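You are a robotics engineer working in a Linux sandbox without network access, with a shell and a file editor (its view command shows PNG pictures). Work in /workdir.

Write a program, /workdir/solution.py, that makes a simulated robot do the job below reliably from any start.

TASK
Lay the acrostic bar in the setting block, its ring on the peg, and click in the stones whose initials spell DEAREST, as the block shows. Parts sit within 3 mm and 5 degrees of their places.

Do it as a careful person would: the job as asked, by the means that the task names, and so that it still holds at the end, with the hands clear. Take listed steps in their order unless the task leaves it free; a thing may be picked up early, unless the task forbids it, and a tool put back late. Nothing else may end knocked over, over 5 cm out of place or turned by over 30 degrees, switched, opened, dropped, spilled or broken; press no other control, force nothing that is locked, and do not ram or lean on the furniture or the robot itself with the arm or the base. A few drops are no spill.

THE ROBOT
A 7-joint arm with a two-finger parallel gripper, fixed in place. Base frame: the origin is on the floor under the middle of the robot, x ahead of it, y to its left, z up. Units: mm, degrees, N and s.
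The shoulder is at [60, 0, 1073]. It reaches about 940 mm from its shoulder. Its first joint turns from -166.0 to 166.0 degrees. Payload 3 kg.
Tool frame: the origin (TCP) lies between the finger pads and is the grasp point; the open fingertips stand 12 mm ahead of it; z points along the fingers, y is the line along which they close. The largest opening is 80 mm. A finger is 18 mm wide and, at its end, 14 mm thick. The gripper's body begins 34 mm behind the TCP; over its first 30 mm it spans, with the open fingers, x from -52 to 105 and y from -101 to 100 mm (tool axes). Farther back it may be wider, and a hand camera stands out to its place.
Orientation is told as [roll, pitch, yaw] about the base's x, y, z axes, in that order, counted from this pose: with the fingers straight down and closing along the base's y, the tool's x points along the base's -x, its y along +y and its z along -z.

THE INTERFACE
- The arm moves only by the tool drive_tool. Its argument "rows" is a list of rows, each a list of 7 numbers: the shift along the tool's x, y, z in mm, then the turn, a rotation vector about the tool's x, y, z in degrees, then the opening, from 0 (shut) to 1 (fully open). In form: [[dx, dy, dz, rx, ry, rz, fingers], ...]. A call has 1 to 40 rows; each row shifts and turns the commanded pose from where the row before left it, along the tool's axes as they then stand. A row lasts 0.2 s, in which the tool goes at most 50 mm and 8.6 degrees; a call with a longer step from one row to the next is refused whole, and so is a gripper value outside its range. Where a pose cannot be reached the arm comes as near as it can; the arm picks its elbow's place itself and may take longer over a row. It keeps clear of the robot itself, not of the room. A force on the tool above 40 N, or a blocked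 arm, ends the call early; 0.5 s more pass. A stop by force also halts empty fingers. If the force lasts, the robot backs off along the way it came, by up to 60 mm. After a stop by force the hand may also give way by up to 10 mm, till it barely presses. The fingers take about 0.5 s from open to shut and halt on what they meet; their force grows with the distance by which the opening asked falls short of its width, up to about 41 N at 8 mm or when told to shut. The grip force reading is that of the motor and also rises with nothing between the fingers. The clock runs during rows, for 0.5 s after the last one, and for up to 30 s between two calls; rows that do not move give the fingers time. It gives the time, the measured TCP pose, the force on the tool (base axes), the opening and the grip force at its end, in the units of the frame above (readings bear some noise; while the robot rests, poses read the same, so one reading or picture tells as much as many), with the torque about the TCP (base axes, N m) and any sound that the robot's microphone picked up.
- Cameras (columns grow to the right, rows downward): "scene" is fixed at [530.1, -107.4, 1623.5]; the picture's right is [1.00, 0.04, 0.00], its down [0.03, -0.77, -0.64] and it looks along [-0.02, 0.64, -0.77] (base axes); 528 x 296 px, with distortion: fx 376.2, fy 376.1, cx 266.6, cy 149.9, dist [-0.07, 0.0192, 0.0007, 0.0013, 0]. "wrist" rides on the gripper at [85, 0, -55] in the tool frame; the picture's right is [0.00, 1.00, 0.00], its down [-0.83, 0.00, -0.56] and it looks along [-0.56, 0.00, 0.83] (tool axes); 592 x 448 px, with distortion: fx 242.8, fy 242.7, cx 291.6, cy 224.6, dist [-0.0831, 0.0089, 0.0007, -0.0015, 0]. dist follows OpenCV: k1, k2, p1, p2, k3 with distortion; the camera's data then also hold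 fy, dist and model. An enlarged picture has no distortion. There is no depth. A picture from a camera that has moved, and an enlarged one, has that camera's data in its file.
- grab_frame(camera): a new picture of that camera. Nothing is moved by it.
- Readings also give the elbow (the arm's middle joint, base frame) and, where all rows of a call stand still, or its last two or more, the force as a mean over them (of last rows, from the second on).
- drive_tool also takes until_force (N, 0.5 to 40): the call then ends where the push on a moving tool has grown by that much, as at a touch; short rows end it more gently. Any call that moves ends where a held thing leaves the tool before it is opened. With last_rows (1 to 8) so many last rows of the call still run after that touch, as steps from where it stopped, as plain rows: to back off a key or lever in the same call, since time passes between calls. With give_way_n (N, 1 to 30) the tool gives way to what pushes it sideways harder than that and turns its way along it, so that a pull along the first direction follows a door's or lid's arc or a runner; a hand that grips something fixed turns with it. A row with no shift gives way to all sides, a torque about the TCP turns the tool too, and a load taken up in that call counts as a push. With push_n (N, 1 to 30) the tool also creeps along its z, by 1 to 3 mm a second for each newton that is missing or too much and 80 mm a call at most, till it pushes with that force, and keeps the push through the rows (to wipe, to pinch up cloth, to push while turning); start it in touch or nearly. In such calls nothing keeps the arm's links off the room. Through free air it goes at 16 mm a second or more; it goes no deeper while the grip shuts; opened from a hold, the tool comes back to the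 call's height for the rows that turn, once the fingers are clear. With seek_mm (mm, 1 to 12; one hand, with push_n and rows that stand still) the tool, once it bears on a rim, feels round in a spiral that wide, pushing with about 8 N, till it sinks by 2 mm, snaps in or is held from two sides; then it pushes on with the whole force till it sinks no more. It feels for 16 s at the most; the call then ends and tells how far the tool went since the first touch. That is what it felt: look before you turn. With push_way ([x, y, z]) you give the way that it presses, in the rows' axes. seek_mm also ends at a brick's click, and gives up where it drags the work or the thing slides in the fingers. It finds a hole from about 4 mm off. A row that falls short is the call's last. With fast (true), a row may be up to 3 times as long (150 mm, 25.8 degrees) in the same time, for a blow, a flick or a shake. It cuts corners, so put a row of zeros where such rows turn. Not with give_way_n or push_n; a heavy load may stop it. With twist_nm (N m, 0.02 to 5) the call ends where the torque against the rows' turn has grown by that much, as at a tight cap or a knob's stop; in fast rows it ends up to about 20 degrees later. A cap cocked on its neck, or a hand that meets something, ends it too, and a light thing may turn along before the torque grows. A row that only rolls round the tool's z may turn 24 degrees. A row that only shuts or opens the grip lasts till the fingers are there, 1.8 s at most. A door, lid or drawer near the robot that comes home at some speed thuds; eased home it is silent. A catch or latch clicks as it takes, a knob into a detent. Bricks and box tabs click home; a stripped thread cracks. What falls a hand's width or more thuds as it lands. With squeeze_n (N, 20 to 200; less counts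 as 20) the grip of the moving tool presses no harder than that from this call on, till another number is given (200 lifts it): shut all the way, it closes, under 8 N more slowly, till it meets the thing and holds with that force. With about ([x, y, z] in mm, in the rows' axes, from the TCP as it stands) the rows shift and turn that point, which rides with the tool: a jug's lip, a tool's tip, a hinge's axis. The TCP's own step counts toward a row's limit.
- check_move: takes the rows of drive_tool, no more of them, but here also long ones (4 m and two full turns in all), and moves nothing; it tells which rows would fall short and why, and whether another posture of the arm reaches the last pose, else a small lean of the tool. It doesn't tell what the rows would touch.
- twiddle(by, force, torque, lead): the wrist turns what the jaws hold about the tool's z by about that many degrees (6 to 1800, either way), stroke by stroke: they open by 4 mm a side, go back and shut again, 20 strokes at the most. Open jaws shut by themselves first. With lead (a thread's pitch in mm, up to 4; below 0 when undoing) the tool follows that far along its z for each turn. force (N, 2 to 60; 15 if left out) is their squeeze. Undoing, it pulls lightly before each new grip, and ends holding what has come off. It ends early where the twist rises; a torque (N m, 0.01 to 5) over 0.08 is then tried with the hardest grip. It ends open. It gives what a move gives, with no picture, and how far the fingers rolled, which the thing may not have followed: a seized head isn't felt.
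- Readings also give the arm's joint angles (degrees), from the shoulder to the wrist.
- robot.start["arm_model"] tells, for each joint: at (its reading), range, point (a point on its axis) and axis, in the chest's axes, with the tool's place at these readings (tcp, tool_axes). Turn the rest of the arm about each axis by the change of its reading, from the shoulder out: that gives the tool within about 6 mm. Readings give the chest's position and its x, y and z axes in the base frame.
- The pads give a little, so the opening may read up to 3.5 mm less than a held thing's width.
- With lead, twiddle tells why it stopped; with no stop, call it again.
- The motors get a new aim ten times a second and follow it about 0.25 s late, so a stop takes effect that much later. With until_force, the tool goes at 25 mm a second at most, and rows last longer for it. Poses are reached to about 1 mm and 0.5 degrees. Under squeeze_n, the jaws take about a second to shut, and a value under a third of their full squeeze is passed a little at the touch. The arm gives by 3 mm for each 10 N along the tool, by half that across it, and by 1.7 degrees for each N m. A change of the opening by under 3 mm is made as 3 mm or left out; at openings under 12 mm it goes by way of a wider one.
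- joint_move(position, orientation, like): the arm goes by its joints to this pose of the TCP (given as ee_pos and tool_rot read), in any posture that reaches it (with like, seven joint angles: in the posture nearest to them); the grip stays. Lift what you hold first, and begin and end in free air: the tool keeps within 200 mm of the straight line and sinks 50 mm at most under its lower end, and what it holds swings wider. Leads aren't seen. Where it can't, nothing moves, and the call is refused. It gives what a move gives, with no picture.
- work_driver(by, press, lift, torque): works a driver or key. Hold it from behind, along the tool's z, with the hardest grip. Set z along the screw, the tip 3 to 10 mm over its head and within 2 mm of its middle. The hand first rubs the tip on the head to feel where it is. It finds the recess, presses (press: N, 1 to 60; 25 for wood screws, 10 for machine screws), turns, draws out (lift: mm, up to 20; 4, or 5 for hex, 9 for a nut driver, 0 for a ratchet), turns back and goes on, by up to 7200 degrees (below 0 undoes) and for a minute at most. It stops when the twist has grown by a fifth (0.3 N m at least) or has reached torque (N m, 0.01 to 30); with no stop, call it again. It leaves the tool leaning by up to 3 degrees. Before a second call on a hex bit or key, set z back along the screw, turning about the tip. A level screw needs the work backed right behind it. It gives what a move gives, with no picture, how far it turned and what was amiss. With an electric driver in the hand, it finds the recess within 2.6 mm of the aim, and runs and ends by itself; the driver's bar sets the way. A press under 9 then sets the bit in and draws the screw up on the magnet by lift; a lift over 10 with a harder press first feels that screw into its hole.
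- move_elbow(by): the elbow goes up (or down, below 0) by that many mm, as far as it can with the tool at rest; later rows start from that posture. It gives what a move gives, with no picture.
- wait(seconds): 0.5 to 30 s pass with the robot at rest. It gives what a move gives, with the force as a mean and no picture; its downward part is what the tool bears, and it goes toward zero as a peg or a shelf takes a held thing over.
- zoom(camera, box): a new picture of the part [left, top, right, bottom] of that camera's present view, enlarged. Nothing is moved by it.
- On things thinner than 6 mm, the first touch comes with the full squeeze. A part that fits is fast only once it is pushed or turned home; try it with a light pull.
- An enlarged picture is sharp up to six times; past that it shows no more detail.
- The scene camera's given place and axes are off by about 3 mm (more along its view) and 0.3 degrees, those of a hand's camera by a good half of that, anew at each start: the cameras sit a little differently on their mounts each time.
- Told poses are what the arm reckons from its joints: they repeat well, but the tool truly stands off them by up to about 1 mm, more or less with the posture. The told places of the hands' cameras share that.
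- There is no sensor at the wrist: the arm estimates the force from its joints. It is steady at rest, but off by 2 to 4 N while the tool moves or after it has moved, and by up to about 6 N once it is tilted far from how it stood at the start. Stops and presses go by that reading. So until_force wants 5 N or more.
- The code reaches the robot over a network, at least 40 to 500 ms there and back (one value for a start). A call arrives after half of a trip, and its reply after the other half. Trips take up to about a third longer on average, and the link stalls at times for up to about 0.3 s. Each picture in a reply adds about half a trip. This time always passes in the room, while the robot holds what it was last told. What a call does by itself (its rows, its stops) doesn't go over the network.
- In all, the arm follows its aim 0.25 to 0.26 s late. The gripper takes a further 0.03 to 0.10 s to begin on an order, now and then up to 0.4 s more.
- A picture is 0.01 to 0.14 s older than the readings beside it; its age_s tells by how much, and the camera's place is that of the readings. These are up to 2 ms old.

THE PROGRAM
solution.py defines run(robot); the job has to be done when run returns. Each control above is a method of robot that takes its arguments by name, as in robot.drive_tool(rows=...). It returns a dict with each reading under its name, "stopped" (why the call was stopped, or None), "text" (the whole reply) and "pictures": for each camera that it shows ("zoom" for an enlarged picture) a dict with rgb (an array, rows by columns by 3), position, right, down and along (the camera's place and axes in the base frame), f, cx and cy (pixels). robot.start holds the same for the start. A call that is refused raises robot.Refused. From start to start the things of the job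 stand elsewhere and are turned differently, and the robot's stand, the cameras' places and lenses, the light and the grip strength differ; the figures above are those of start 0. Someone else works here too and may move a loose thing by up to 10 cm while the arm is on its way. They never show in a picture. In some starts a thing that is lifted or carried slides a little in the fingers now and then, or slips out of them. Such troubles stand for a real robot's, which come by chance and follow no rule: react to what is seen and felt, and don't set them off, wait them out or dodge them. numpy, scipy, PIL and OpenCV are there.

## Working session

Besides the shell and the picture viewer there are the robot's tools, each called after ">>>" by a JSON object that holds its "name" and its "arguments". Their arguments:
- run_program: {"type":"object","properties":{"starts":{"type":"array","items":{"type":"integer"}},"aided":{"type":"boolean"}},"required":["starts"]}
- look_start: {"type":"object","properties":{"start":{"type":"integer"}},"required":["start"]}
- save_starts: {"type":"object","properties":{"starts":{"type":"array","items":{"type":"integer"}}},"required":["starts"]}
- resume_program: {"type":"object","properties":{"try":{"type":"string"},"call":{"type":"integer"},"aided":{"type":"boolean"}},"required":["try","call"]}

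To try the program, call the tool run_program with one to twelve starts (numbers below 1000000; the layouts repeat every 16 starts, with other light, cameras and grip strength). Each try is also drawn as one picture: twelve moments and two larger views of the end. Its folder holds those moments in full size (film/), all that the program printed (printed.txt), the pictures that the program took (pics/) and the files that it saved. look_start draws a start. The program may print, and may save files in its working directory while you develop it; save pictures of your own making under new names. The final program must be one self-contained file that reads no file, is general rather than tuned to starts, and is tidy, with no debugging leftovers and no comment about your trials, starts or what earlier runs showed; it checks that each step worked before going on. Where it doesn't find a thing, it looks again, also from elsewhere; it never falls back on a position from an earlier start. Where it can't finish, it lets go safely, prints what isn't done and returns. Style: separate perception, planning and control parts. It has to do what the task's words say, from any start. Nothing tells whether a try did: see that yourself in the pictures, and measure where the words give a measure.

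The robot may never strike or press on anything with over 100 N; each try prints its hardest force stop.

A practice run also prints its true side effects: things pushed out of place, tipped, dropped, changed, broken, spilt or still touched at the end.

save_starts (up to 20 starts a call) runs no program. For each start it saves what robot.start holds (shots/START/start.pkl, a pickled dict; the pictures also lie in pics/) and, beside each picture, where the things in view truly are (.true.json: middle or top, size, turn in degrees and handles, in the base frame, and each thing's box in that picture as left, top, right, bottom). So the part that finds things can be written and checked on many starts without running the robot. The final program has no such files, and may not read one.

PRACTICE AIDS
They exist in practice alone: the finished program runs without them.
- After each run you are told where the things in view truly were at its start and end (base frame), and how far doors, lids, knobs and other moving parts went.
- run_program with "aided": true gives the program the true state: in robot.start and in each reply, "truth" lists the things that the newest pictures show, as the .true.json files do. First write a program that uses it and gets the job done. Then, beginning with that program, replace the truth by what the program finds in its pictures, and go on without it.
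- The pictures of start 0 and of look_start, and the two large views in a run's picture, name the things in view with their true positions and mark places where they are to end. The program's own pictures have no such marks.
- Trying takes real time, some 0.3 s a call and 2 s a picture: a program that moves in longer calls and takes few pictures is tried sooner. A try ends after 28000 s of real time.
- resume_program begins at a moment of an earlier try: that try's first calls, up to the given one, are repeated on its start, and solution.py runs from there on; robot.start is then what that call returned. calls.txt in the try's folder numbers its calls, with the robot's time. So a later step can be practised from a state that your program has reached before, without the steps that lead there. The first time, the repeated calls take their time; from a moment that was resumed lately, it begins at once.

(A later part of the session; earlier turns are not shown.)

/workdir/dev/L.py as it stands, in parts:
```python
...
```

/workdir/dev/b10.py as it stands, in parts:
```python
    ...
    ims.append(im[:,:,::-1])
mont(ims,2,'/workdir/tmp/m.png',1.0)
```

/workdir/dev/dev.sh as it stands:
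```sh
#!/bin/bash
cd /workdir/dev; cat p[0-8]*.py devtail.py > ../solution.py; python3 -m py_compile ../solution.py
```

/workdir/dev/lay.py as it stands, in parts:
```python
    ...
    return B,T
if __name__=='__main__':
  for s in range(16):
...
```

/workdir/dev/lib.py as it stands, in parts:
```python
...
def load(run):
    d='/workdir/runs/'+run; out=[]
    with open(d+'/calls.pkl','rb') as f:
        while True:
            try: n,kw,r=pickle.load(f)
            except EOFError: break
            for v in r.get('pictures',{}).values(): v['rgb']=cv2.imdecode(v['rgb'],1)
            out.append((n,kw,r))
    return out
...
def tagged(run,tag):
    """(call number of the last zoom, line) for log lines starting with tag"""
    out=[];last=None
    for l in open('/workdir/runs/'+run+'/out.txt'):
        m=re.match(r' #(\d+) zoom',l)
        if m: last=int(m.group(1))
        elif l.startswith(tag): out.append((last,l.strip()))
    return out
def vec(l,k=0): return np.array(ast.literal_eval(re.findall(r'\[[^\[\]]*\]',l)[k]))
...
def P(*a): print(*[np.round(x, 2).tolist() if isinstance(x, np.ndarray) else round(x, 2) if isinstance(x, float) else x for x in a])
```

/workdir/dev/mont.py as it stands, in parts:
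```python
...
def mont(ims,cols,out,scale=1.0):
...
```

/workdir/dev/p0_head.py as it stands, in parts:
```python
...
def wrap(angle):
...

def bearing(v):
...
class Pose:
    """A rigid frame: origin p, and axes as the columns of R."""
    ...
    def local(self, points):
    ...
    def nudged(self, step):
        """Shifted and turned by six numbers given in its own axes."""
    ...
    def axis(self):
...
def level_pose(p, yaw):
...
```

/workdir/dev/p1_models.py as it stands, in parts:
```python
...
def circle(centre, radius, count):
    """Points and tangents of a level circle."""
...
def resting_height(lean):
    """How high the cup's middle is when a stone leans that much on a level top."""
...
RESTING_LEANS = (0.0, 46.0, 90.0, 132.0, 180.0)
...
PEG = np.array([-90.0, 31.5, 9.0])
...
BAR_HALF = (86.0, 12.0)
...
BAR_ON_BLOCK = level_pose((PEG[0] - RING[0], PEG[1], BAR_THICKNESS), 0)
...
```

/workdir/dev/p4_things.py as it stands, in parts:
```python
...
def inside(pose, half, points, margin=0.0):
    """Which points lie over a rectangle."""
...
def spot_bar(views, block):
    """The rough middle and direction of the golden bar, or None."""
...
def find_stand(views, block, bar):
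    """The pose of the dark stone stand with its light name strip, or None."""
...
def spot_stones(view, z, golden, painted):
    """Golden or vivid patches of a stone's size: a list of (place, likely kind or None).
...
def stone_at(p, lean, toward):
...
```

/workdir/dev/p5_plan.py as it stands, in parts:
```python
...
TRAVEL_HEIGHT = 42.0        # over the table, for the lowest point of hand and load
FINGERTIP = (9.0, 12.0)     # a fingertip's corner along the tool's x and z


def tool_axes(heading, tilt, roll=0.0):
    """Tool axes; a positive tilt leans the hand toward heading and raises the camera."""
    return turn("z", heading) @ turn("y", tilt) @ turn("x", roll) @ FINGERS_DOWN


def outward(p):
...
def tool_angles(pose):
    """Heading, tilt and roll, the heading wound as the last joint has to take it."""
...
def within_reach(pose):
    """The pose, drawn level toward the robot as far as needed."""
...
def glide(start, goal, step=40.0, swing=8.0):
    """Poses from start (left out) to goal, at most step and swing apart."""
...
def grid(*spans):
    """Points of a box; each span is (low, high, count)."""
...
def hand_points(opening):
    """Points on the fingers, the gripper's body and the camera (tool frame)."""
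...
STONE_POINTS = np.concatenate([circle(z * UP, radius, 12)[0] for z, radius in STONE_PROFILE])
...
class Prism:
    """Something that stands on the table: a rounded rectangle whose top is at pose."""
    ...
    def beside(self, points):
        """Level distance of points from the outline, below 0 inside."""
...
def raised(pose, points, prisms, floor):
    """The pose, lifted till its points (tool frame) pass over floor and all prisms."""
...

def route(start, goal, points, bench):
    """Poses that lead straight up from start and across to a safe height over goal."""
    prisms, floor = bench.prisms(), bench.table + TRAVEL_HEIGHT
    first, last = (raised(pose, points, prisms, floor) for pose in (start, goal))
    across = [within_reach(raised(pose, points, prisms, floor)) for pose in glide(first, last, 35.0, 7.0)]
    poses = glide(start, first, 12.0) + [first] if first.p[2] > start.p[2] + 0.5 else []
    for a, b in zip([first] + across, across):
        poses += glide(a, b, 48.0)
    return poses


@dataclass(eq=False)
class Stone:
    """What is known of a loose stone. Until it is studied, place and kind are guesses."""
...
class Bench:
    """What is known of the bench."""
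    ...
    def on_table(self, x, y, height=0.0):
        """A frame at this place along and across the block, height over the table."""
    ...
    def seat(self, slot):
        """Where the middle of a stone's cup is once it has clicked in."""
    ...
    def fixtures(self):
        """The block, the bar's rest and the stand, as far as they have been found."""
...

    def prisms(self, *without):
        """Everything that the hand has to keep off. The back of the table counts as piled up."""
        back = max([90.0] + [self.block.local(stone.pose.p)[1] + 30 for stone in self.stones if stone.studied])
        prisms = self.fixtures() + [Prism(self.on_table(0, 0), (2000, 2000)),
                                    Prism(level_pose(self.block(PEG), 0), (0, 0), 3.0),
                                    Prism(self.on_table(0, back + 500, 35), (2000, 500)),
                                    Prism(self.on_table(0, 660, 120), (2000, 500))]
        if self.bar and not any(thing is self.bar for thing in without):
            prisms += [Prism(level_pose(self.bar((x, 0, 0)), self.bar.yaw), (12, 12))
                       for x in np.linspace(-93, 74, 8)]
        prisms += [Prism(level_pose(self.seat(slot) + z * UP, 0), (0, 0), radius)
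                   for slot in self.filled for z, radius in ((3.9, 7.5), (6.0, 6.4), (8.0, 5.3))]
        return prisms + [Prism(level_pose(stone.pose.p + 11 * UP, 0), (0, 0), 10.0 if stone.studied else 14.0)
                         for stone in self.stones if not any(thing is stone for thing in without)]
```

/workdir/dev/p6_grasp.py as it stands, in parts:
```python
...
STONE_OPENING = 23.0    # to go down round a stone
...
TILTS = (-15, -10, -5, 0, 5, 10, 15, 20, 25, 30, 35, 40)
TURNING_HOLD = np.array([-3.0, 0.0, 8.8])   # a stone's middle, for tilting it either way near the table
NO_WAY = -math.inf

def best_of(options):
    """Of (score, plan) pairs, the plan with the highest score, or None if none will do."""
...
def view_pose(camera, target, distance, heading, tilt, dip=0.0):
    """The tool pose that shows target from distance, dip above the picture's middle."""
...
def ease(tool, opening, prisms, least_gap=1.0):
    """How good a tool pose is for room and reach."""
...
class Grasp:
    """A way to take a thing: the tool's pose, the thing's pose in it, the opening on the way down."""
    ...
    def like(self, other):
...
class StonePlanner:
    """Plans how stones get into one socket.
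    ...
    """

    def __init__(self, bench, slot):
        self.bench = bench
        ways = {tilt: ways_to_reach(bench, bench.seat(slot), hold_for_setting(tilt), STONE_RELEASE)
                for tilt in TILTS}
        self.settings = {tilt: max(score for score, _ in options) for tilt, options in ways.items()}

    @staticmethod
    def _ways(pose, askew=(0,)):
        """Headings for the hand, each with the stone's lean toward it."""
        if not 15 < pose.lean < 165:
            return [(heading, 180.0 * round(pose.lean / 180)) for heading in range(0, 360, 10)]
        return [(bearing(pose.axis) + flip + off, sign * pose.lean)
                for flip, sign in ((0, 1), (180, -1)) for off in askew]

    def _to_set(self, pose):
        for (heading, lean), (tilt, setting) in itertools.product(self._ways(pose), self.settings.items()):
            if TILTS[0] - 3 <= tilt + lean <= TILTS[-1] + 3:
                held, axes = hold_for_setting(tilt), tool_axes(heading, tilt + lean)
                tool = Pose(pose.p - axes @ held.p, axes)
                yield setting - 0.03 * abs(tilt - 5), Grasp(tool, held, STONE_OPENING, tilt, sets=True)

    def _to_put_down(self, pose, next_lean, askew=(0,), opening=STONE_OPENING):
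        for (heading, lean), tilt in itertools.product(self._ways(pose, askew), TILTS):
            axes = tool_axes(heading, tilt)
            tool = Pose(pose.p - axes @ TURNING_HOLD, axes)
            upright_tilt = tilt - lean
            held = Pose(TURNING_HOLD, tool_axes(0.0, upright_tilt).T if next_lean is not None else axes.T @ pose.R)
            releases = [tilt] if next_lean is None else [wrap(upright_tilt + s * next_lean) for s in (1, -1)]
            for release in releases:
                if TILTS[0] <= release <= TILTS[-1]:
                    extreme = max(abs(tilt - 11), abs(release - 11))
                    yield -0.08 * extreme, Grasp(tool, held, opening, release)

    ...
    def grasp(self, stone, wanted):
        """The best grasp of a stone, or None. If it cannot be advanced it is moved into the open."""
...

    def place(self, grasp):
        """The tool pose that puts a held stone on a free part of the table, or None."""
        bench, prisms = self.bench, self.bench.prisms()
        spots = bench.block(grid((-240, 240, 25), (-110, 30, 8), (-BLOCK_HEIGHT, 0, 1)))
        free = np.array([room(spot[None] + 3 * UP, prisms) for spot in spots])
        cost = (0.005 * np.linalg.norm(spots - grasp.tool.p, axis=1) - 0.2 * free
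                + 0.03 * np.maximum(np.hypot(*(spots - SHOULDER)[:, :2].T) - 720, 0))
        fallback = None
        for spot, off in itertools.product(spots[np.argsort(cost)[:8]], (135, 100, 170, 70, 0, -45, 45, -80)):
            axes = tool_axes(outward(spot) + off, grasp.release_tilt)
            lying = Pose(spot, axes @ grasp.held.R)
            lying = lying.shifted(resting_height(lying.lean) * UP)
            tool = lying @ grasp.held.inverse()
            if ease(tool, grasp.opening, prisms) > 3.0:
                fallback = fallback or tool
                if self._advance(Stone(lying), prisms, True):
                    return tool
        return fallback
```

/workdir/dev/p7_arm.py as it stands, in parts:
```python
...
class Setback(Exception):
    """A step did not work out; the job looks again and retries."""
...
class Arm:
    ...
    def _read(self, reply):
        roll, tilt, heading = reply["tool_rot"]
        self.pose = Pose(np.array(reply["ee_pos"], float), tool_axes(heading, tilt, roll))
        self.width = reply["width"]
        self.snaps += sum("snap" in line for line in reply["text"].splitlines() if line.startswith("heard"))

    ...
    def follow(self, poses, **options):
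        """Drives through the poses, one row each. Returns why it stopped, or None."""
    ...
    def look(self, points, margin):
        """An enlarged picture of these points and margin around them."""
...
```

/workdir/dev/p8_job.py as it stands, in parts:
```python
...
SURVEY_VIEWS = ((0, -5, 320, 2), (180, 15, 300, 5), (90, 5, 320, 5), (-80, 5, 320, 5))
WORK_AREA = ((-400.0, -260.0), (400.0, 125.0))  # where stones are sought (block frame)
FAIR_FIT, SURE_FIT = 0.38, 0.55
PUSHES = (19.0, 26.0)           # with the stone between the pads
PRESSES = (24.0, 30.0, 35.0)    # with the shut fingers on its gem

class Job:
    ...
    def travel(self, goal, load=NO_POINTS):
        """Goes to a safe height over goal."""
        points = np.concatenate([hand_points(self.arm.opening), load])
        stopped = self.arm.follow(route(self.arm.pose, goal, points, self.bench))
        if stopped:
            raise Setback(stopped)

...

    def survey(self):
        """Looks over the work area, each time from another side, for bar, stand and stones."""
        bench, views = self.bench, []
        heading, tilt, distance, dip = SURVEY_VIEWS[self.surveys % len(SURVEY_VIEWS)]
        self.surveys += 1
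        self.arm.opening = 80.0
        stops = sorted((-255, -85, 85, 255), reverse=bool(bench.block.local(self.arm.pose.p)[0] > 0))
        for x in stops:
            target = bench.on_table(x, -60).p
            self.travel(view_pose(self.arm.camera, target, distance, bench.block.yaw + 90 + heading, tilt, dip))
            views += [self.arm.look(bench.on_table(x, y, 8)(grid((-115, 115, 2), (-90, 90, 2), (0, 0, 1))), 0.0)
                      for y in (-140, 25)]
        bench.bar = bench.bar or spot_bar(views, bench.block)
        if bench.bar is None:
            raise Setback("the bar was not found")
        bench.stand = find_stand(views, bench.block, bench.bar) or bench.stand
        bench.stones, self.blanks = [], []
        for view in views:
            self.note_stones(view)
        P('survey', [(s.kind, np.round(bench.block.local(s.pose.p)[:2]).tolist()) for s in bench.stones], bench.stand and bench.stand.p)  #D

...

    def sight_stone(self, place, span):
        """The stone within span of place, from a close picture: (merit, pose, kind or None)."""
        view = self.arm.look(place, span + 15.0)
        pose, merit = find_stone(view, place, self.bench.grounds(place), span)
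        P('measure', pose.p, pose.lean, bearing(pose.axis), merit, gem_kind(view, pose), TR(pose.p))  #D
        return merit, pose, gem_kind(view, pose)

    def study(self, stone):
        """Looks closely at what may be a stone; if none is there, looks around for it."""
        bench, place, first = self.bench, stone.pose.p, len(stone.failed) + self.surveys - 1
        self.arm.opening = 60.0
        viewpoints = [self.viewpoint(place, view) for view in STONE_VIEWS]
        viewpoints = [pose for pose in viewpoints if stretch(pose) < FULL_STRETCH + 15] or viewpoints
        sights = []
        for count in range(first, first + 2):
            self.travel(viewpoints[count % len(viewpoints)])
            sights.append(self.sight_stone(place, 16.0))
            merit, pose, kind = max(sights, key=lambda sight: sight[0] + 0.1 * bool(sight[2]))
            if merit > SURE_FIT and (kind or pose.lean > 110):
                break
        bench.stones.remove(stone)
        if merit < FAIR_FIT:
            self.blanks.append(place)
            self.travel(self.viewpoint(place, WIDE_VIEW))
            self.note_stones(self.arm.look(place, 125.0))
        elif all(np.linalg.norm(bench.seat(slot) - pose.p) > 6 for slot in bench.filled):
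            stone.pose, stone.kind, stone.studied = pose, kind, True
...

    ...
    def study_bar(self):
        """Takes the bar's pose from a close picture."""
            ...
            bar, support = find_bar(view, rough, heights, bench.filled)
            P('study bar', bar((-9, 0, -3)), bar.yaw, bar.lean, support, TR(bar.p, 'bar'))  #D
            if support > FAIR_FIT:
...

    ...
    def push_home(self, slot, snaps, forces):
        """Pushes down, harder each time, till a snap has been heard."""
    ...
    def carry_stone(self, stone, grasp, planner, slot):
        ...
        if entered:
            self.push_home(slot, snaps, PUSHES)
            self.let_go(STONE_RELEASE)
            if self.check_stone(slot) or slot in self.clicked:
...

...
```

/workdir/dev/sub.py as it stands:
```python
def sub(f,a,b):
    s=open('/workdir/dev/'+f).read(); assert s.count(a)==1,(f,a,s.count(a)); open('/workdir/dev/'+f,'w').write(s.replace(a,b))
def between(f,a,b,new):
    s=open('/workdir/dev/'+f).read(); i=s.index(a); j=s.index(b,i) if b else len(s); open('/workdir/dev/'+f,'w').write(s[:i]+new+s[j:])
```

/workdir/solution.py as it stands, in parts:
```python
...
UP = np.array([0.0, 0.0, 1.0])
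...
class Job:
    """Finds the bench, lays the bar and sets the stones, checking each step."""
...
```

```bash
cd /workdir/dev; python3 - <<'E'
from sub import *
F='p5_plan.py'
between(F,'    def prisms(self, *without):','        if self.bar and not any','''    def prisms(self, *without):
        """Everything that the hand has to keep off."""
        prisms = self.fixtures() + [Prism(level_pose(self.block(PEG), 0), (0, 0), 3.0)]
        prisms += [Prism(self.on_table((left + right) / 2, front + 1000, height), ((right - left) / 2, 1000))
                   for left, right, front, height in SURROUNDINGS]
''')
sub(F,'''FINGERTIP = (9.0, 12.0)''','''PACES = (35.0, 12.0)        # mm a row: empty, and with a load, which then rolls less if it slips
FINGERTIP = (9.0, 12.0)''')
sub(F,'''

def tool_axes(''','''
# The table, and its back corners and back, where other things stand, as (left, right, front,
# height) in the block's frame.
SURROUNDINGS = ((-2000, 2000, -1000, 0), (-2000, 2000, 340, 120),
                (-2000, -265, 90, 35), (-2000, -265, 160, 120), (265, 2000, 90, 35), (265, 2000, 160, 120))


def tool_axes(''')
between(F,'def route(','@dataclass(eq=False)','''def route(start, goal, opening, load, bench):
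    """Poses that lead straight up from start and across to a safe height over goal."""
    points, pace = np.concatenate([hand_points(opening), load]), PACES[len(load) > 0]
    prisms, floor = bench.prisms(), bench.table + TRAVEL_HEIGHT
    first, last = (raised(pose, points, prisms, floor) for pose in (start, goal))
    across = [within_reach(raised(pose, points, prisms, floor)) for pose in glide(first, last, pace, 7.0)]
    poses = glide(start, first, 12.0) + [first] if first.p[2] > start.p[2] + 0.5 else []
    for a, b in zip([first] + across, across):
        poses += glide(a, b, 1.35 * pace)
    return poses


''')
J='p8_job.py'
sub(J,'''        points = np.concatenate([hand_points(self.arm.opening), load])
        stopped = self.arm.follow(route(self.arm.pose, goal, points, self.bench))
''','''        stopped = self.arm.follow(route(self.arm.pose, goal, self.arm.opening, load, self.bench))
''')
between(J,'WORK_AREA =','FAIR_FIT','''WORK_AREA = ((-400.0, -260.0), (400.0, 125.0))      # where stones are sought (block frame)
STRAY_AREA = ((-250.0, 125.0), (250.0, 320.0))      # and also, once one has gone astray
''')
between(J,'    def survey(self):','    def sight_stone','''    def scan(self, stops, aim, rows):
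        """Pictures of the table at rows (block's y), from a stop at each x with the camera aimed at y = aim."""
        bench, views = self.bench, []
        heading, tilt, distance, dip = SURVEY_VIEWS[self.surveys % len(SURVEY_VIEWS)]
        self.arm.opening = 80.0
        for x in sorted(stops, reverse=bool(bench.block.local(self.arm.pose.p)[0] > 0)):
            target = bench.on_table(x, aim).p
            self.travel(view_pose(self.arm.camera, target, distance, bench.block.yaw + 90 + heading, tilt, dip))
            views += [self.arm.look(bench.on_table(x, y, 8)(grid((-115, 115, 2), (-90, 90, 2), (0, 0, 1))), 0.0)
                      for y in rows]
        return views

    def survey(self):
        """Looks over the work area, each time from another side, for bar, stand and stones."""
        bench = self.bench
        views = self.scan((-255, -85, 85, 255), -60, (-140, 25))
        behind = self.scan((-170, 0, 170), 160, (200,)) if self.surveys else []
        self.surveys += 1
        bench.bar = bench.bar or spot_bar(views + behind, bench.block)
        if bench.bar is None:
            raise Setback("the bar was not found")
        bench.stand = find_stand(views, bench.block, bench.bar) or bench.stand
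        bench.stones, self.blanks = [], []
        for view in views + behind:
            self.note_stones(view, strays=bool(behind))
        P('survey', [(s.kind, np.round(bench.block.local(s.pose.p)[:2]).tolist()) for s in bench.stones], bench.stand and bench.stand.p)  #D

    def note_stones(self, view, strays):
        """Adds what looks like a stone in this picture to the bench."""
        bench, areas = self.bench, (WORK_AREA, STRAY_AREA) if strays else (WORK_AREA,)
        golden = [bench.bar(grid((-108, 103, 2), (-16, 16, 2), (-6, 0, 2)))]
        painted = [bench.block(grid((-76, 76, 2), (-6, 6, 2), (0, 0, 1)))]
        painted += [bench.seat(slot) + grid((-9, 9, 2), (-9, 9, 2), (-4, 9, 2)) for slot in bench.filled]
        for place, kind in spot_stones(view, bench.table + 11, golden, painted):
            where = bench.block.local(place)[:2]
            if not any(((low <= where) & (where <= high)).all() for low, high in areas):
                continue
            if any(np.linalg.norm((place - blank)[:2]) < 10 for blank in self.blanks):
                continue
            same = [stone for stone in bench.stones if np.linalg.norm((stone.pose.p - place)[:2]) < 14]
            if not same:
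                bench.stones.append(Stone(level_pose(place, 0), kind))
            elif kind and not same[0].kind and not same[0].studied:
                same[0].pose, same[0].kind = level_pose(place, 0), kind

''')
sub(J,'self.note_stones(self.arm.look(place, 125.0))','self.note_stones(self.arm.look(place, 125.0), strays=True)')
sub(J,'''            self.push_home(slot, snaps, PUSHES)
''','''            self.push_home(slot, snaps, PUSHES if self.arm.squeeze > FIRM_GRIP else PUSHES[:1])
''')
sub(J,'''PUSHES = (19.0, 26.0)           # with the stone between the pads
''','''FIRM_GRIP = 33.0                # in a weaker grip the stone slides under the harder push
PUSHES = (19.0, 26.0)           # with the stone between the pads
''')
sub('p7_arm.py','''        self.width = reply["width"]
''','''        self.width, self.squeeze = reply["width"], reply["grasp_force"]
''')
E
./dev.sh
cat > mc.py <<'E'
from lib import *
def bench_from(run):
    L=open('/workdir/runs/'+run+'/out.txt').read().split('\n')
    c=[l for l in L if l.startswith('calib')][0]; B=level_pose(vec(c,1),float(c.split(']')[-1].split()[0]))
    b=Bench(B); s=[l for l in L if l.startswith('stand')][0]; b.stand=level_pose(B(vec(s)),B.yaw)
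    s=[l for l in L if l.startswith('study bar')][0]; yaw=float(s.split(']')[1].split()[0])
    b.rest=level_pose((*vec(s)[:2],b.table+11),yaw).nudged((9,0,0,0,0,0)); b.bar=B@BAR_ON_BLOCK
    return b
if __name__=='__main__':
    rng=np.random.default_rng(1); ims=[]
    for run in sys.argv[1:]:
        b=bench_from(run); b.filled={0,1,2}; im=np.full((520,720,3),255,np.uint8); pl=StonePlanner(b,3); n=bad=0
        px=lambda p:(int(b.block.local(p)[0]+360),int(320-b.block.local(p)[1]))
        for pr in b.fixtures(): cv2.polylines(im,[np.array([px(pr.pose((sx*pr.half[0],sy*pr.half[1],0))) for sx,sy in ((1,1),(1,-1),(-1,-1),(-1,1))])],True,(0,0,0))
        t=time.time()
        while n<260:
            p=b.block((rng.uniform(-300,300),rng.uniform(-180,220),0)) if n%2 else b.block((rng.uniform(-130,130),rng.uniform(-160,80),0))
            lean=rng.choice([0,42,42,42,90,90,132,180]); g=b.table
            for pr in b.fixtures():
                if pr.beside(p)<0: g=pr.pose.p[2]
            if inside(b.bar,BAR_HALF,p): g=b.bar.p[2]
            pose=stone_at((*p[:2],g+resting_height(lean)),lean,rng.uniform(0,360))
            pts=pose(STONE_POINTS)
            if any(((pr.beside(pts)<0)&(pts[:,2]<pr.pose.p[2]-0.3)).any() for pr in b.prisms()): continue
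            st=Stone(pose,'ruby',True); b.stones=[st]; gr=pl.grasp(st,True); n+=1; bad+=gr is None
            col=(0,0,255) if gr is None else (0,160,0) if gr.opening<25 else (255,120,0)
            cv2.circle(im,px(pose.p),5,col,-1 if gr is None else 1); cv2.line(im,px(pose.p),px(pose((0,0,12))),col,1)
        print(run,n,bad,time.time()-t); cv2.putText(im,run,(5,20),0,0.6,(0,0,0)); ims.append(im)
    mont(ims,2,'/workdir/tmp/m.png',1.0)
E
python3 mc.py 014_start212 014_start208 014_start215 014_start213
```

```text
014_start212 260 22 31.225045442581177
014_start208 260 55 30.47159481048584
014_start215 260 91 24.021661043167114
014_start213 260 27 45.425729274749756
```

View /workdir/tmp/m.png

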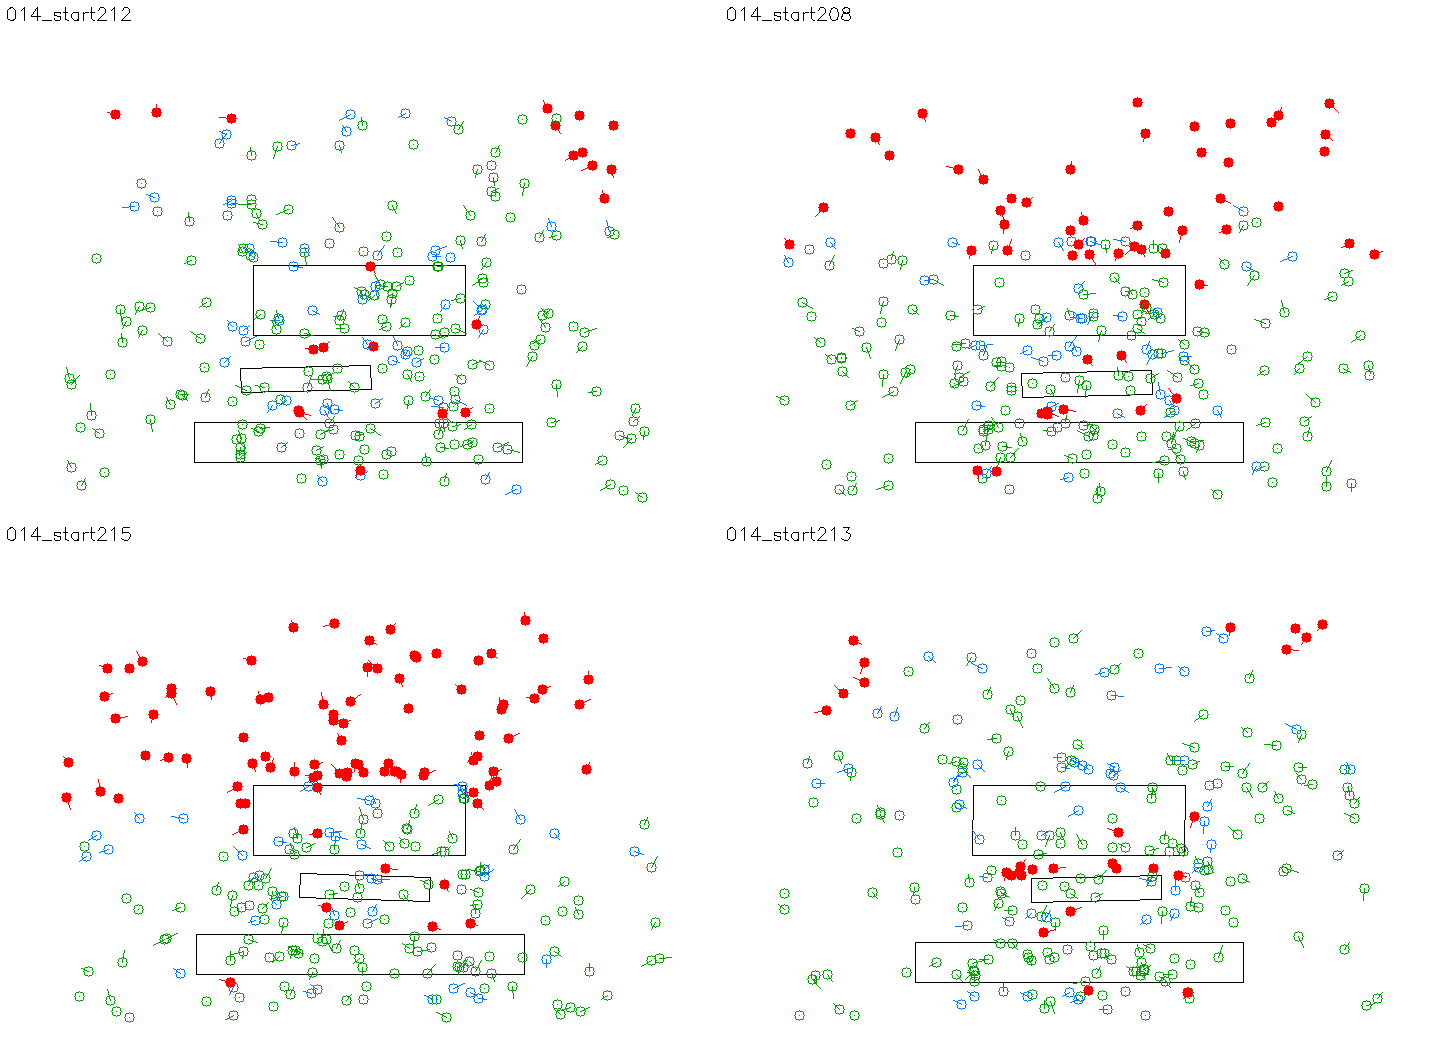

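```bash
cd /workdir/dev; python3 - <<'E'
from sub import *
F='p6_grasp.py'
between(F,'''    @staticmethod
    def _ways''','    def _to_set','''    @staticmethod
    def _ways(pose):
        """Headings for the hand, each with the stone's lean toward it."""
        if not 15 < pose.lean < 165:
            return [(heading, 180.0 * round(pose.lean / 180)) for heading in range(0, 360, 10)]
        return [(bearing(pose.axis), pose.lean), (bearing(pose.axis) + 180, -pose.lean)]

''')
between(F,'    def _to_put_down','    def place(self','''    def _to_turn(self, pose, next_lean):
        for (heading, lean), tilt, sign in itertools.product(self._ways(pose), TILTS, (1, -1)):
            release = wrap(tilt - lean + sign * next_lean)
            if TILTS[0] <= release <= TILTS[-1]:
                held, axes = Pose(TURNING_HOLD, tool_axes(0.0, tilt - lean).T), tool_axes(heading, tilt)
                tool = Pose(pose.p - axes @ held.p, axes)
                yield -0.08 * max(abs(tilt - 11), abs(release - 11)), Grasp(tool, held, STONE_OPENING, release)

    @staticmethod
    def _to_shift(pose, holds, gaps):
        for askew, tilt, hold, gap in itertools.product(range(0, 360, 15), TILTS, holds, gaps):
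            axes = tool_axes(bearing(pose.axis) + askew, tilt)
            held = Pose(hold, axes.T @ pose.R)
            opening = round(2 * (abs(held(STONE_POINTS)[:, 1]).max() + gap))
            merit = gap - 4.0 * abs(held.axis[1]) - 0.4 * np.linalg.norm(hold - TURNING_HOLD) - 0.04 * abs(tilt - 11)
            yield merit, Grasp(Pose(pose.p - axes @ hold, axes), held, opening, tilt)

    @staticmethod
    def _best(options, stone, prisms, least_gap=1.0):
        def score(merit, grasp):
            roundabout = abs(tool_angles(grasp.tool)[0] - outward(grasp.tool.p) - 120)
            repeats = sum(grasp.like(failed) for failed in stone.failed if failed)
            return merit + ease(grasp.tool, grasp.opening, prisms, least_gap) - 0.004 * roundabout - 3.0 * repeats

        return best_of((score(merit, grasp), grasp) for merit, grasp in options)

    def _advance(self, stone, prisms, wanted):
        """A grasp that sets the stone or turns it nearer to upright, or None."""
        pose = stone.pose
        grasp = self._best(self._to_set(pose), stone, prisms) if wanted else None
        nearer = [lean for lean in RESTING_LEANS[1:] if lean < pose.lean - 20]
        return grasp or (self._best(self._to_turn(pose, nearer[-1]), stone, prisms) if nearer else None)

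    def grasp(self, stone, wanted):
        """The best grasp of a stone, or None. If it cannot be advanced it is shifted into the open."""
        prisms = self.bench.prisms(stone)
        return (self._advance(stone, prisms, wanted)
                or self._best(self._to_shift(stone.pose, [TURNING_HOLD], [4.0]), stone, prisms)
                or self._best(self._to_shift(stone.pose, CORNER_HOLDS, [2.0, 4.0]), stone, prisms, 0.0))

''')
sub(F,'NO_WAY = -math.inf','''CORNER_HOLDS = grid((-6, 6, 5), (0, 0, 1), (8, 10.5, 2))    # the same, for getting one out of a tight place
NO_WAY = -math.inf''')
E
./dev.sh; python3 mc.py 014_start212 014_start208 014_start215 014_start213
```

```text
014_start212 260 8 72.52593851089478
014_start208 260 24 110.66481137275696
014_start215 260 82 118.12966060638428
014_start213 260 9 175.78551077842712
```

View /workdir/tmp/m.png

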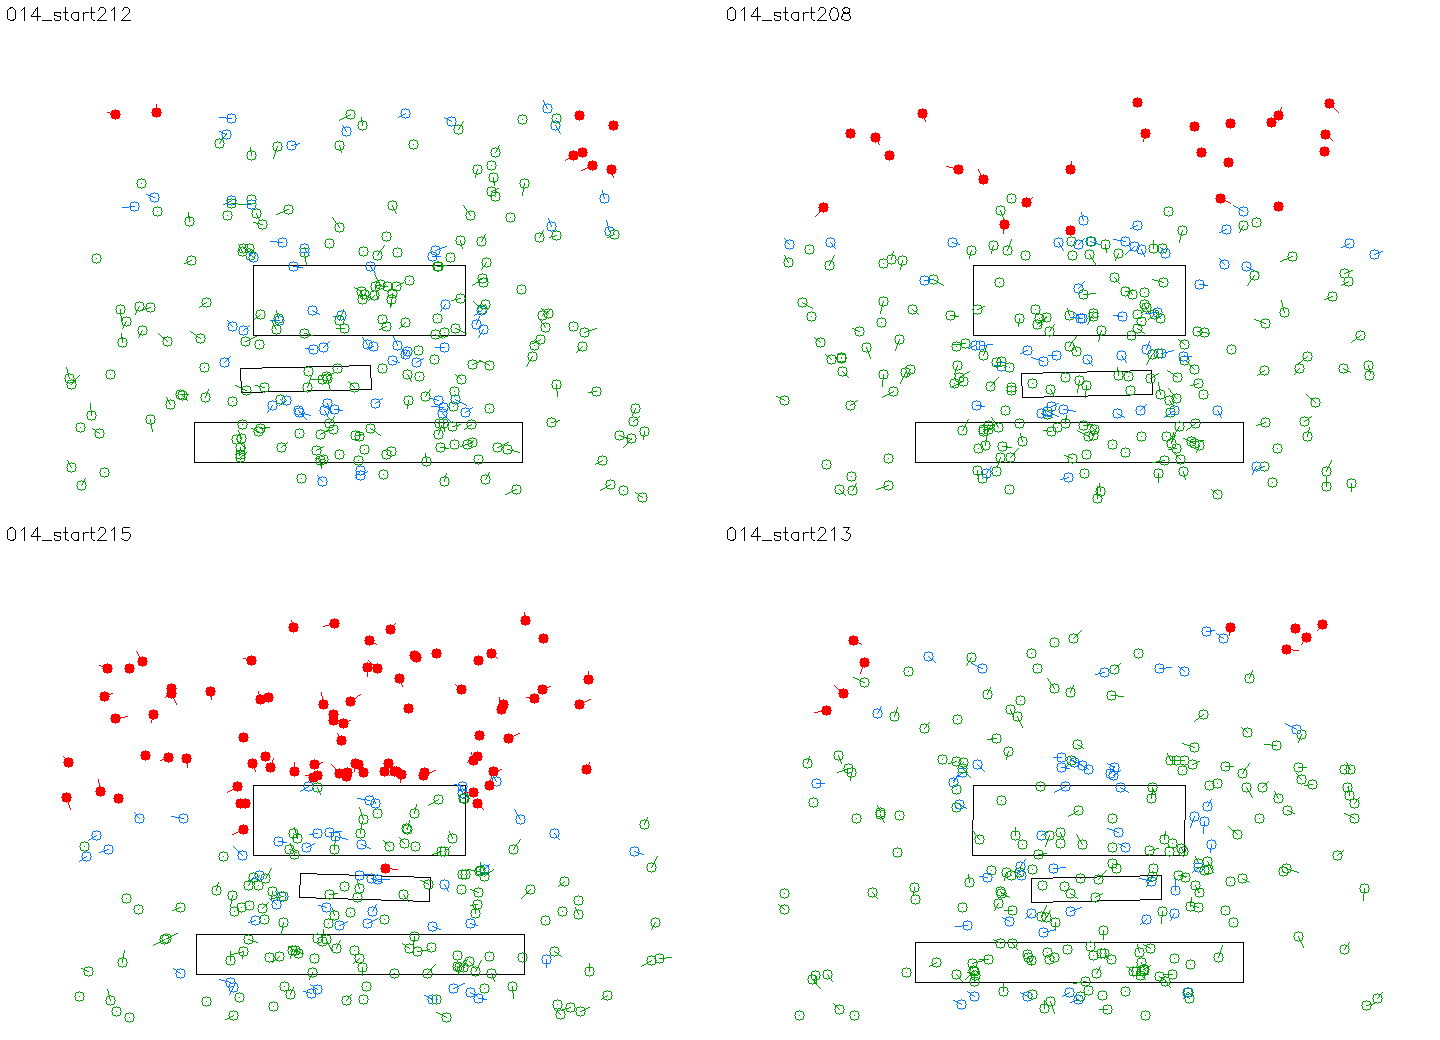

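```bash
cd /workdir/dev; cat >> devtail.py <<'E'
PRESET = set()
_fb = Job.find_block
def _find_block(self):
    _fb(self); self.bench.filled |= PRESET; self.clicked |= PRESET
Job.find_block = _find_block
E
./dev.sh; echo 'PRESET={0}' >> ../solution.py; sed -n '80,84p' ../runs/014_start212/calls.txt | cut -c1-150
```

```text
80 122.8 s drive_tool
81 126.2 s drive_tool
82 128.6 s drive_tool
83 128.8 s zoom
84 133.3 s drive_tool
```

>>> {"name": "resume_program", "arguments": {"try": "014_start212", "call": 81}}

```text
start 212: the program ran to its end; ended at 164 s after 44 calls; force stops 0; side effects: none; picture: runs/015_start212/film.png
truly, at the start (base frame, mm): acrostic bar middle [377.0, 536.0, 774.0], turned -44.0 degrees; sapphire stone middle [282.0, 647.0, 769.0], turned 17.0 degrees; emerald stone middle [475.0, 424.0, 769.0], turned -69.0 degrees; ruby stone middle [521.0, 412.0, 769.0], turned 52.0 degrees; topaz stone middle [495.0, 298.0, 769.0], turned 20.0 degrees; diamond stone middle [241.0, 691.0, 769.0], turned 71.0 degrees; emerald stone middle [581.0, 355.0, 769.0], turned 73.0 degrees; amethyst stone middle [534.0, 333.0, 769.0], turned -168.0 degrees; coral stone middle [431.0, 400.0, 774.0], turned -45.0 degrees
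truly, at the end (base frame, mm): acrostic bar middle [484.0, 559.0, 781.0], turned -45.0 degrees; sapphire stone middle [282.0, 647.0, 769.0], turned 17.0 degrees; emerald stone middle [475.0, 424.0, 769.0], turned -69.0 degrees; ruby stone middle [521.0, 412.0, 769.0], turned 52.0 degrees; topaz stone middle [495.0, 298.0, 769.0], turned 20.0 degrees; diamond stone middle [441.0, 601.0, 788.0], turned 40.0 degrees; emerald stone middle [501.0, 652.0, 768.0], turned 172.0 degrees; amethyst stone middle [534.0, 333.0, 769.0], turned -168.0 degrees; bar rest middle [386.0, 532.0, 765.0], turned -45.0 degrees; setting block middle [477.0, 548.0, 773.0], turned -45.0 degrees; stone stand middle [377.0, 448.0, 765.0], turned -45.0 degrees; jet stone middle [304.0, 528.0, 774.0], turned -45.0 degrees; coral stone middle [431.0, 400.0, 774.0], turned -45.0 degrees; ochre-inked charm middle [576.0, 642.0, 764.0], turned -7.0 degrees; navy backing disc middle [673.0, 546.0, 760.0], turned -45.0 degrees; ink-stained scrap paper middle [663.0, 614.0, 760.0], its own corners [[553.0, 621.0, 760.0], [670.0, 503.0, 763.0], [773.0, 606.0, 760.0], [657.0, 724.0, 763.0]], 100% lying open
Setback: 'NoneType' object is not callable
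Setback: 'NoneType' object is not callable
Setback: 'NoneType' object is not callable
Setback: 'NoneType' object is not callable
Setback: 'NoneType' object is not callable
Setback: 'NoneType' object is not callable
Setback: 'NoneType' object is not callable
Setback: 'NoneType' object is not callable
Setback: 'NoneType' object is not callable
Setback: 'NoneType' object is not callable
Setback: 'NoneType' object is not callable
Setback: 'NoneType' object is not callable
Setback: 'NoneType' object is not callable
Not done: the bar is not laid; no stone is set; the hand is not back at its start.
```

```bash
cd /workdir/dev; python3 - <<'E'
from sub import *
F='p5_plan.py'
between(F,'        if self.bar and not any','        return prisms + [Prism(level_pose(stone','''        if self.bar:
            prisms += [Prism(level_pose(self.seat(slot) + z * UP, 0), (0, 0), radius)
                       for slot in self.filled for z, radius in ((3.9, 7.5), (6.0, 6.4), (8.0, 5.3))]
        if self.bar and not any(thing is self.bar for thing in without):
            prisms += [Prism(level_pose(self.bar((x, 0, 0)), self.bar.yaw), (12, 12))
                       for x in np.linspace(-93, 74, 8)]
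''')
E
./dev.sh; echo 'PRESET={0}' >> ../solution.py
```

```text
(no output)
```

>>> {"name": "resume_program", "arguments": {"try": "014_start212", "call": 81}}

```text
start 212: the program ran to its end; ended at 514 s after 229 calls; force stops 0; side effects: none; picture: runs/016_start212/film.png
truly, at the start (base frame, mm): acrostic bar middle [377.0, 536.0, 774.0], turned -44.0 degrees; sapphire stone middle [282.0, 647.0, 769.0], turned 17.0 degrees; emerald stone middle [475.0, 424.0, 769.0], turned -69.0 degrees; ruby stone middle [521.0, 412.0, 769.0], turned 52.0 degrees; topaz stone middle [495.0, 298.0, 769.0], turned 20.0 degrees; diamond stone middle [241.0, 691.0, 769.0], turned 71.0 degrees; emerald stone middle [581.0, 355.0, 769.0], turned 73.0 degrees; amethyst stone middle [534.0, 333.0, 769.0], turned -168.0 degrees; coral stone middle [431.0, 400.0, 774.0], turned -45.0 degrees
truly, at the end (base frame, mm): acrostic bar middle [483.0, 559.0, 781.0], turned -45.0 degrees; sapphire stone middle [522.0, 520.0, 788.0], turned -18.0 degrees; emerald stone middle [457.0, 585.0, 788.0], turned -26.0 degrees; ruby stone middle [489.0, 553.0, 788.0], turned 47.0 degrees; topaz stone middle [538.0, 504.0, 788.0], turned 25.0 degrees; diamond stone middle [441.0, 601.0, 788.0], turned 40.0 degrees; emerald stone middle [506.0, 536.0, 788.0], turned 124.0 degrees; amethyst stone middle [473.0, 569.0, 788.0], turned -174.0 degrees; setting block middle [477.0, 548.0, 773.0], turned -45.0 degrees; bar rest middle [386.0, 532.0, 765.0], turned -45.0 degrees; ochre-inked charm middle [576.0, 642.0, 764.0], turned -7.0 degrees; stone stand middle [377.0, 448.0, 765.0], turned -45.0 degrees; jet stone middle [304.0, 528.0, 774.0], turned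 -45.0 degrees; coral stone middle [431.0, 400.0, 774.0], turned -45.0 degrees; finished flower charm middle [581.0, 752.0, 764.0], turned -17.0 degrees; ink-stained scrap paper middle [663.0, 614.0, 760.0], its own corners [[553.0, 621.0, 760.0], [670.0, 503.0, 763.0], [773.0, 606.0, 760.0], [657.0, 724.0, 763.0]], 100% lying open
truly, parts that move: punch drawer slides from 0 (shut) to 135 (open) mm: 0 at the start, 0 to 0 on the way, 0 at the end; punch lever turns from -18 (shut) to 8 (open) degrees: -18 at the start, -18 to -18 on the way, -18 at the end; punch ram slides from -18 (shut) to 8 (open) mm: -17.6 at the start, -17.6 to -17.6 on the way, -17.6 at the end
The bar is laid and spells DEAREST.
```

```bash
cd /workdir/dev; ./dev.sh; ./L.py 010_start163 40 52 | cut -c1-150
```

```text
 #40 2 uf8 [690.8 562.5 812.4] [15.9 0.0 -45.1] w 23.5 29.7 F [-1.3 1.0 0.5] t 49.8
 #41 zoom
bar held [-15.13 -0.01 7.11] [-15.72 -0.7 8.12] [0.02 0.09 -0.07] 0.72
 #42 2 uf8 [689.7 562.9 804.0] [16.3 -0.3 -45.1] w 23.5 29.7 F [-0.3 0.5 0.1] t 51.1
 #43 3 uf8 [689.9 562.0 799.1] [15.9 -0.5 -45.0] w 23.5 30.0 F [-1.6 0.1 0.2] t 52.4
bar release [-45.12 -0.24 16.01] 709.8 1.55
 #44 2  [689.8 562.1 798.8] [15.9 -0.5 -44.9] w 28.6 0.1 F [-0.9 0.5 -0.1] t 53.4
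 #45 4  [689.2 562.0 822.1] [15.9 -0.5 -44.9] w 28.6 0.0 F [-0.9 1.4 -2.0] t 54.8
 #46 18  [667.1 520.7 870.6] [0.3 -0.3 45.0] w 80.1 0.0 F [0.0 1.0 -1.5] t 59.1
 #47 zoom
check bar [[-0.17 -0.77 1.53] [-0.21 2.88 1.53]] 9.08 0.69 0.85 [-0.05 0.1 0.23] ('acros' [696.0 560.0 783.0] 9 -44.0)
 #48 30  [682.2 534.9 866.0] [0.4 24.6 -134.9] w 80.1 0.1 F [-0.3 -0.2 0.3] t 66.0
 #49 zoom
check bar [[-0.05 -0.26 1.49] [-0.07 2.42 1.66]] 8.7 0.75 0.81 [-0.51 0.04 0.13] ('acros' [696.0 560.0 783.0] 9 -44.0)
SETBACK the bar does not lie in its bed
 #50 30  [668.2 519.6 870.3] [0.2 0.0 44.8] w 80.1 0.1 F [-0.7 -0.2 -1.2] t 73.0
 #51 zoom
study bar [696.02 560.06 783.94] -43.87 8.36 0.7 ('acros' [696.0 560.0 783.0] 9 -44.0)
SETBACK the bar cannot be gripped where it lies
 #52 1  [667.2 518.7 865.1] [0.2 0.0 46.2] w 80.1 0.0 F [0.0 0.4 0.1] t 74.3
```

>>> {"name": "resume_program", "arguments": {"try": "010_start163", "call": 45}}

```text
start 163: the program ran to its end; ended at 356 s after 225 calls; force stops 0; side effects: none; picture: runs/017_start163/film.png
truly, at the start (base frame, mm): acrostic bar middle [631.0, 475.0, 774.0], turned -44.0 degrees; sapphire stone middle [452.0, 631.0, 769.0], turned 165.0 degrees; emerald stone middle [533.0, 634.0, 769.0], turned 24.0 degrees; ruby stone middle [543.0, 431.0, 769.0], turned -69.0 degrees; topaz stone middle [522.0, 582.0, 769.0], turned 177.0 degrees; diamond stone middle [419.0, 576.0, 769.0], turned -50.0 degrees; emerald stone middle [730.0, 402.0, 769.0], turned -170.0 degrees; amethyst stone middle [819.0, 329.0, 769.0], turned -169.0 degrees
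truly, at the end (base frame, mm): acrostic bar middle [695.0, 560.0, 781.0], turned -45.0 degrees; sapphire stone middle [735.0, 521.0, 788.0], turned 156.0 degrees; emerald stone middle [718.0, 537.0, 788.0], turned 23.0 degrees; ruby stone middle [702.0, 553.0, 788.0], turned -91.0 degrees; topaz stone middle [751.0, 505.0, 788.0], turned 158.0 degrees; diamond stone middle [653.0, 602.0, 788.0], turned -41.0 degrees; emerald stone middle [669.0, 586.0, 788.0], turned -158.0 degrees; amethyst stone middle [686.0, 569.0, 788.0], turned -158.0 degrees; setting block middle [690.0, 548.0, 773.0], turned -45.0 degrees; bar rest middle [638.0, 469.0, 765.0], turned -44.0 degrees; ochre-inked charm middle [788.0, 642.0, 764.0], turned -7.0 degrees; stone stand middle [589.0, 448.0, 765.0], turned -45.0 degrees; coral stone middle [643.0, 400.0, 774.0], turned -45.0 degrees; jet stone middle [516.0, 528.0, 774.0], turned -45.0 degrees; ink-stained scrap paper middle [875.0, 614.0, 760.0], its own corners [[765.0, 621.0, 760.0], [882.0, 503.0, 763.0], [986.0, 606.0, 760.0], [869.0, 724.0, 763.0]], 100% lying open; navy backing disc middle [886.0, 546.0, 760.0], turned -45.0 degrees
truly, parts that move: punch drawer slides from 0 (shut) to 135 (open) mm: 0 at the start, 0 to 0 on the way, 0 at the end; punch ram slides from -18 (shut) to 8 (open) mm: -17.6 at the start, -17.6 to -17.6 on the way, -17.6 at the end
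The bar is laid and spells DEAREST.
```

```bash
cd /workdir/dev; ./L.py 017_start163 32 56 | cut -c1-170
```

```text
 #32 zoom
 #33 zoom
 #34 zoom
 #35 zoom
 #36 zoom
 #37 zoom
 #38 zoom
 #39 zoom
 #40 zoom
 #41 zoom
 #42 zoom
 #43 zoom
 #44 zoom
 #45 zoom
 #46 zoom
 #47 zoom
 #48 zoom
 #49 zoom
 #50 zoom
 #51 zoom
 #52 zoom
 #53 zoom
 #54 zoom
 #55 grab_frame
 #56 zoom
```

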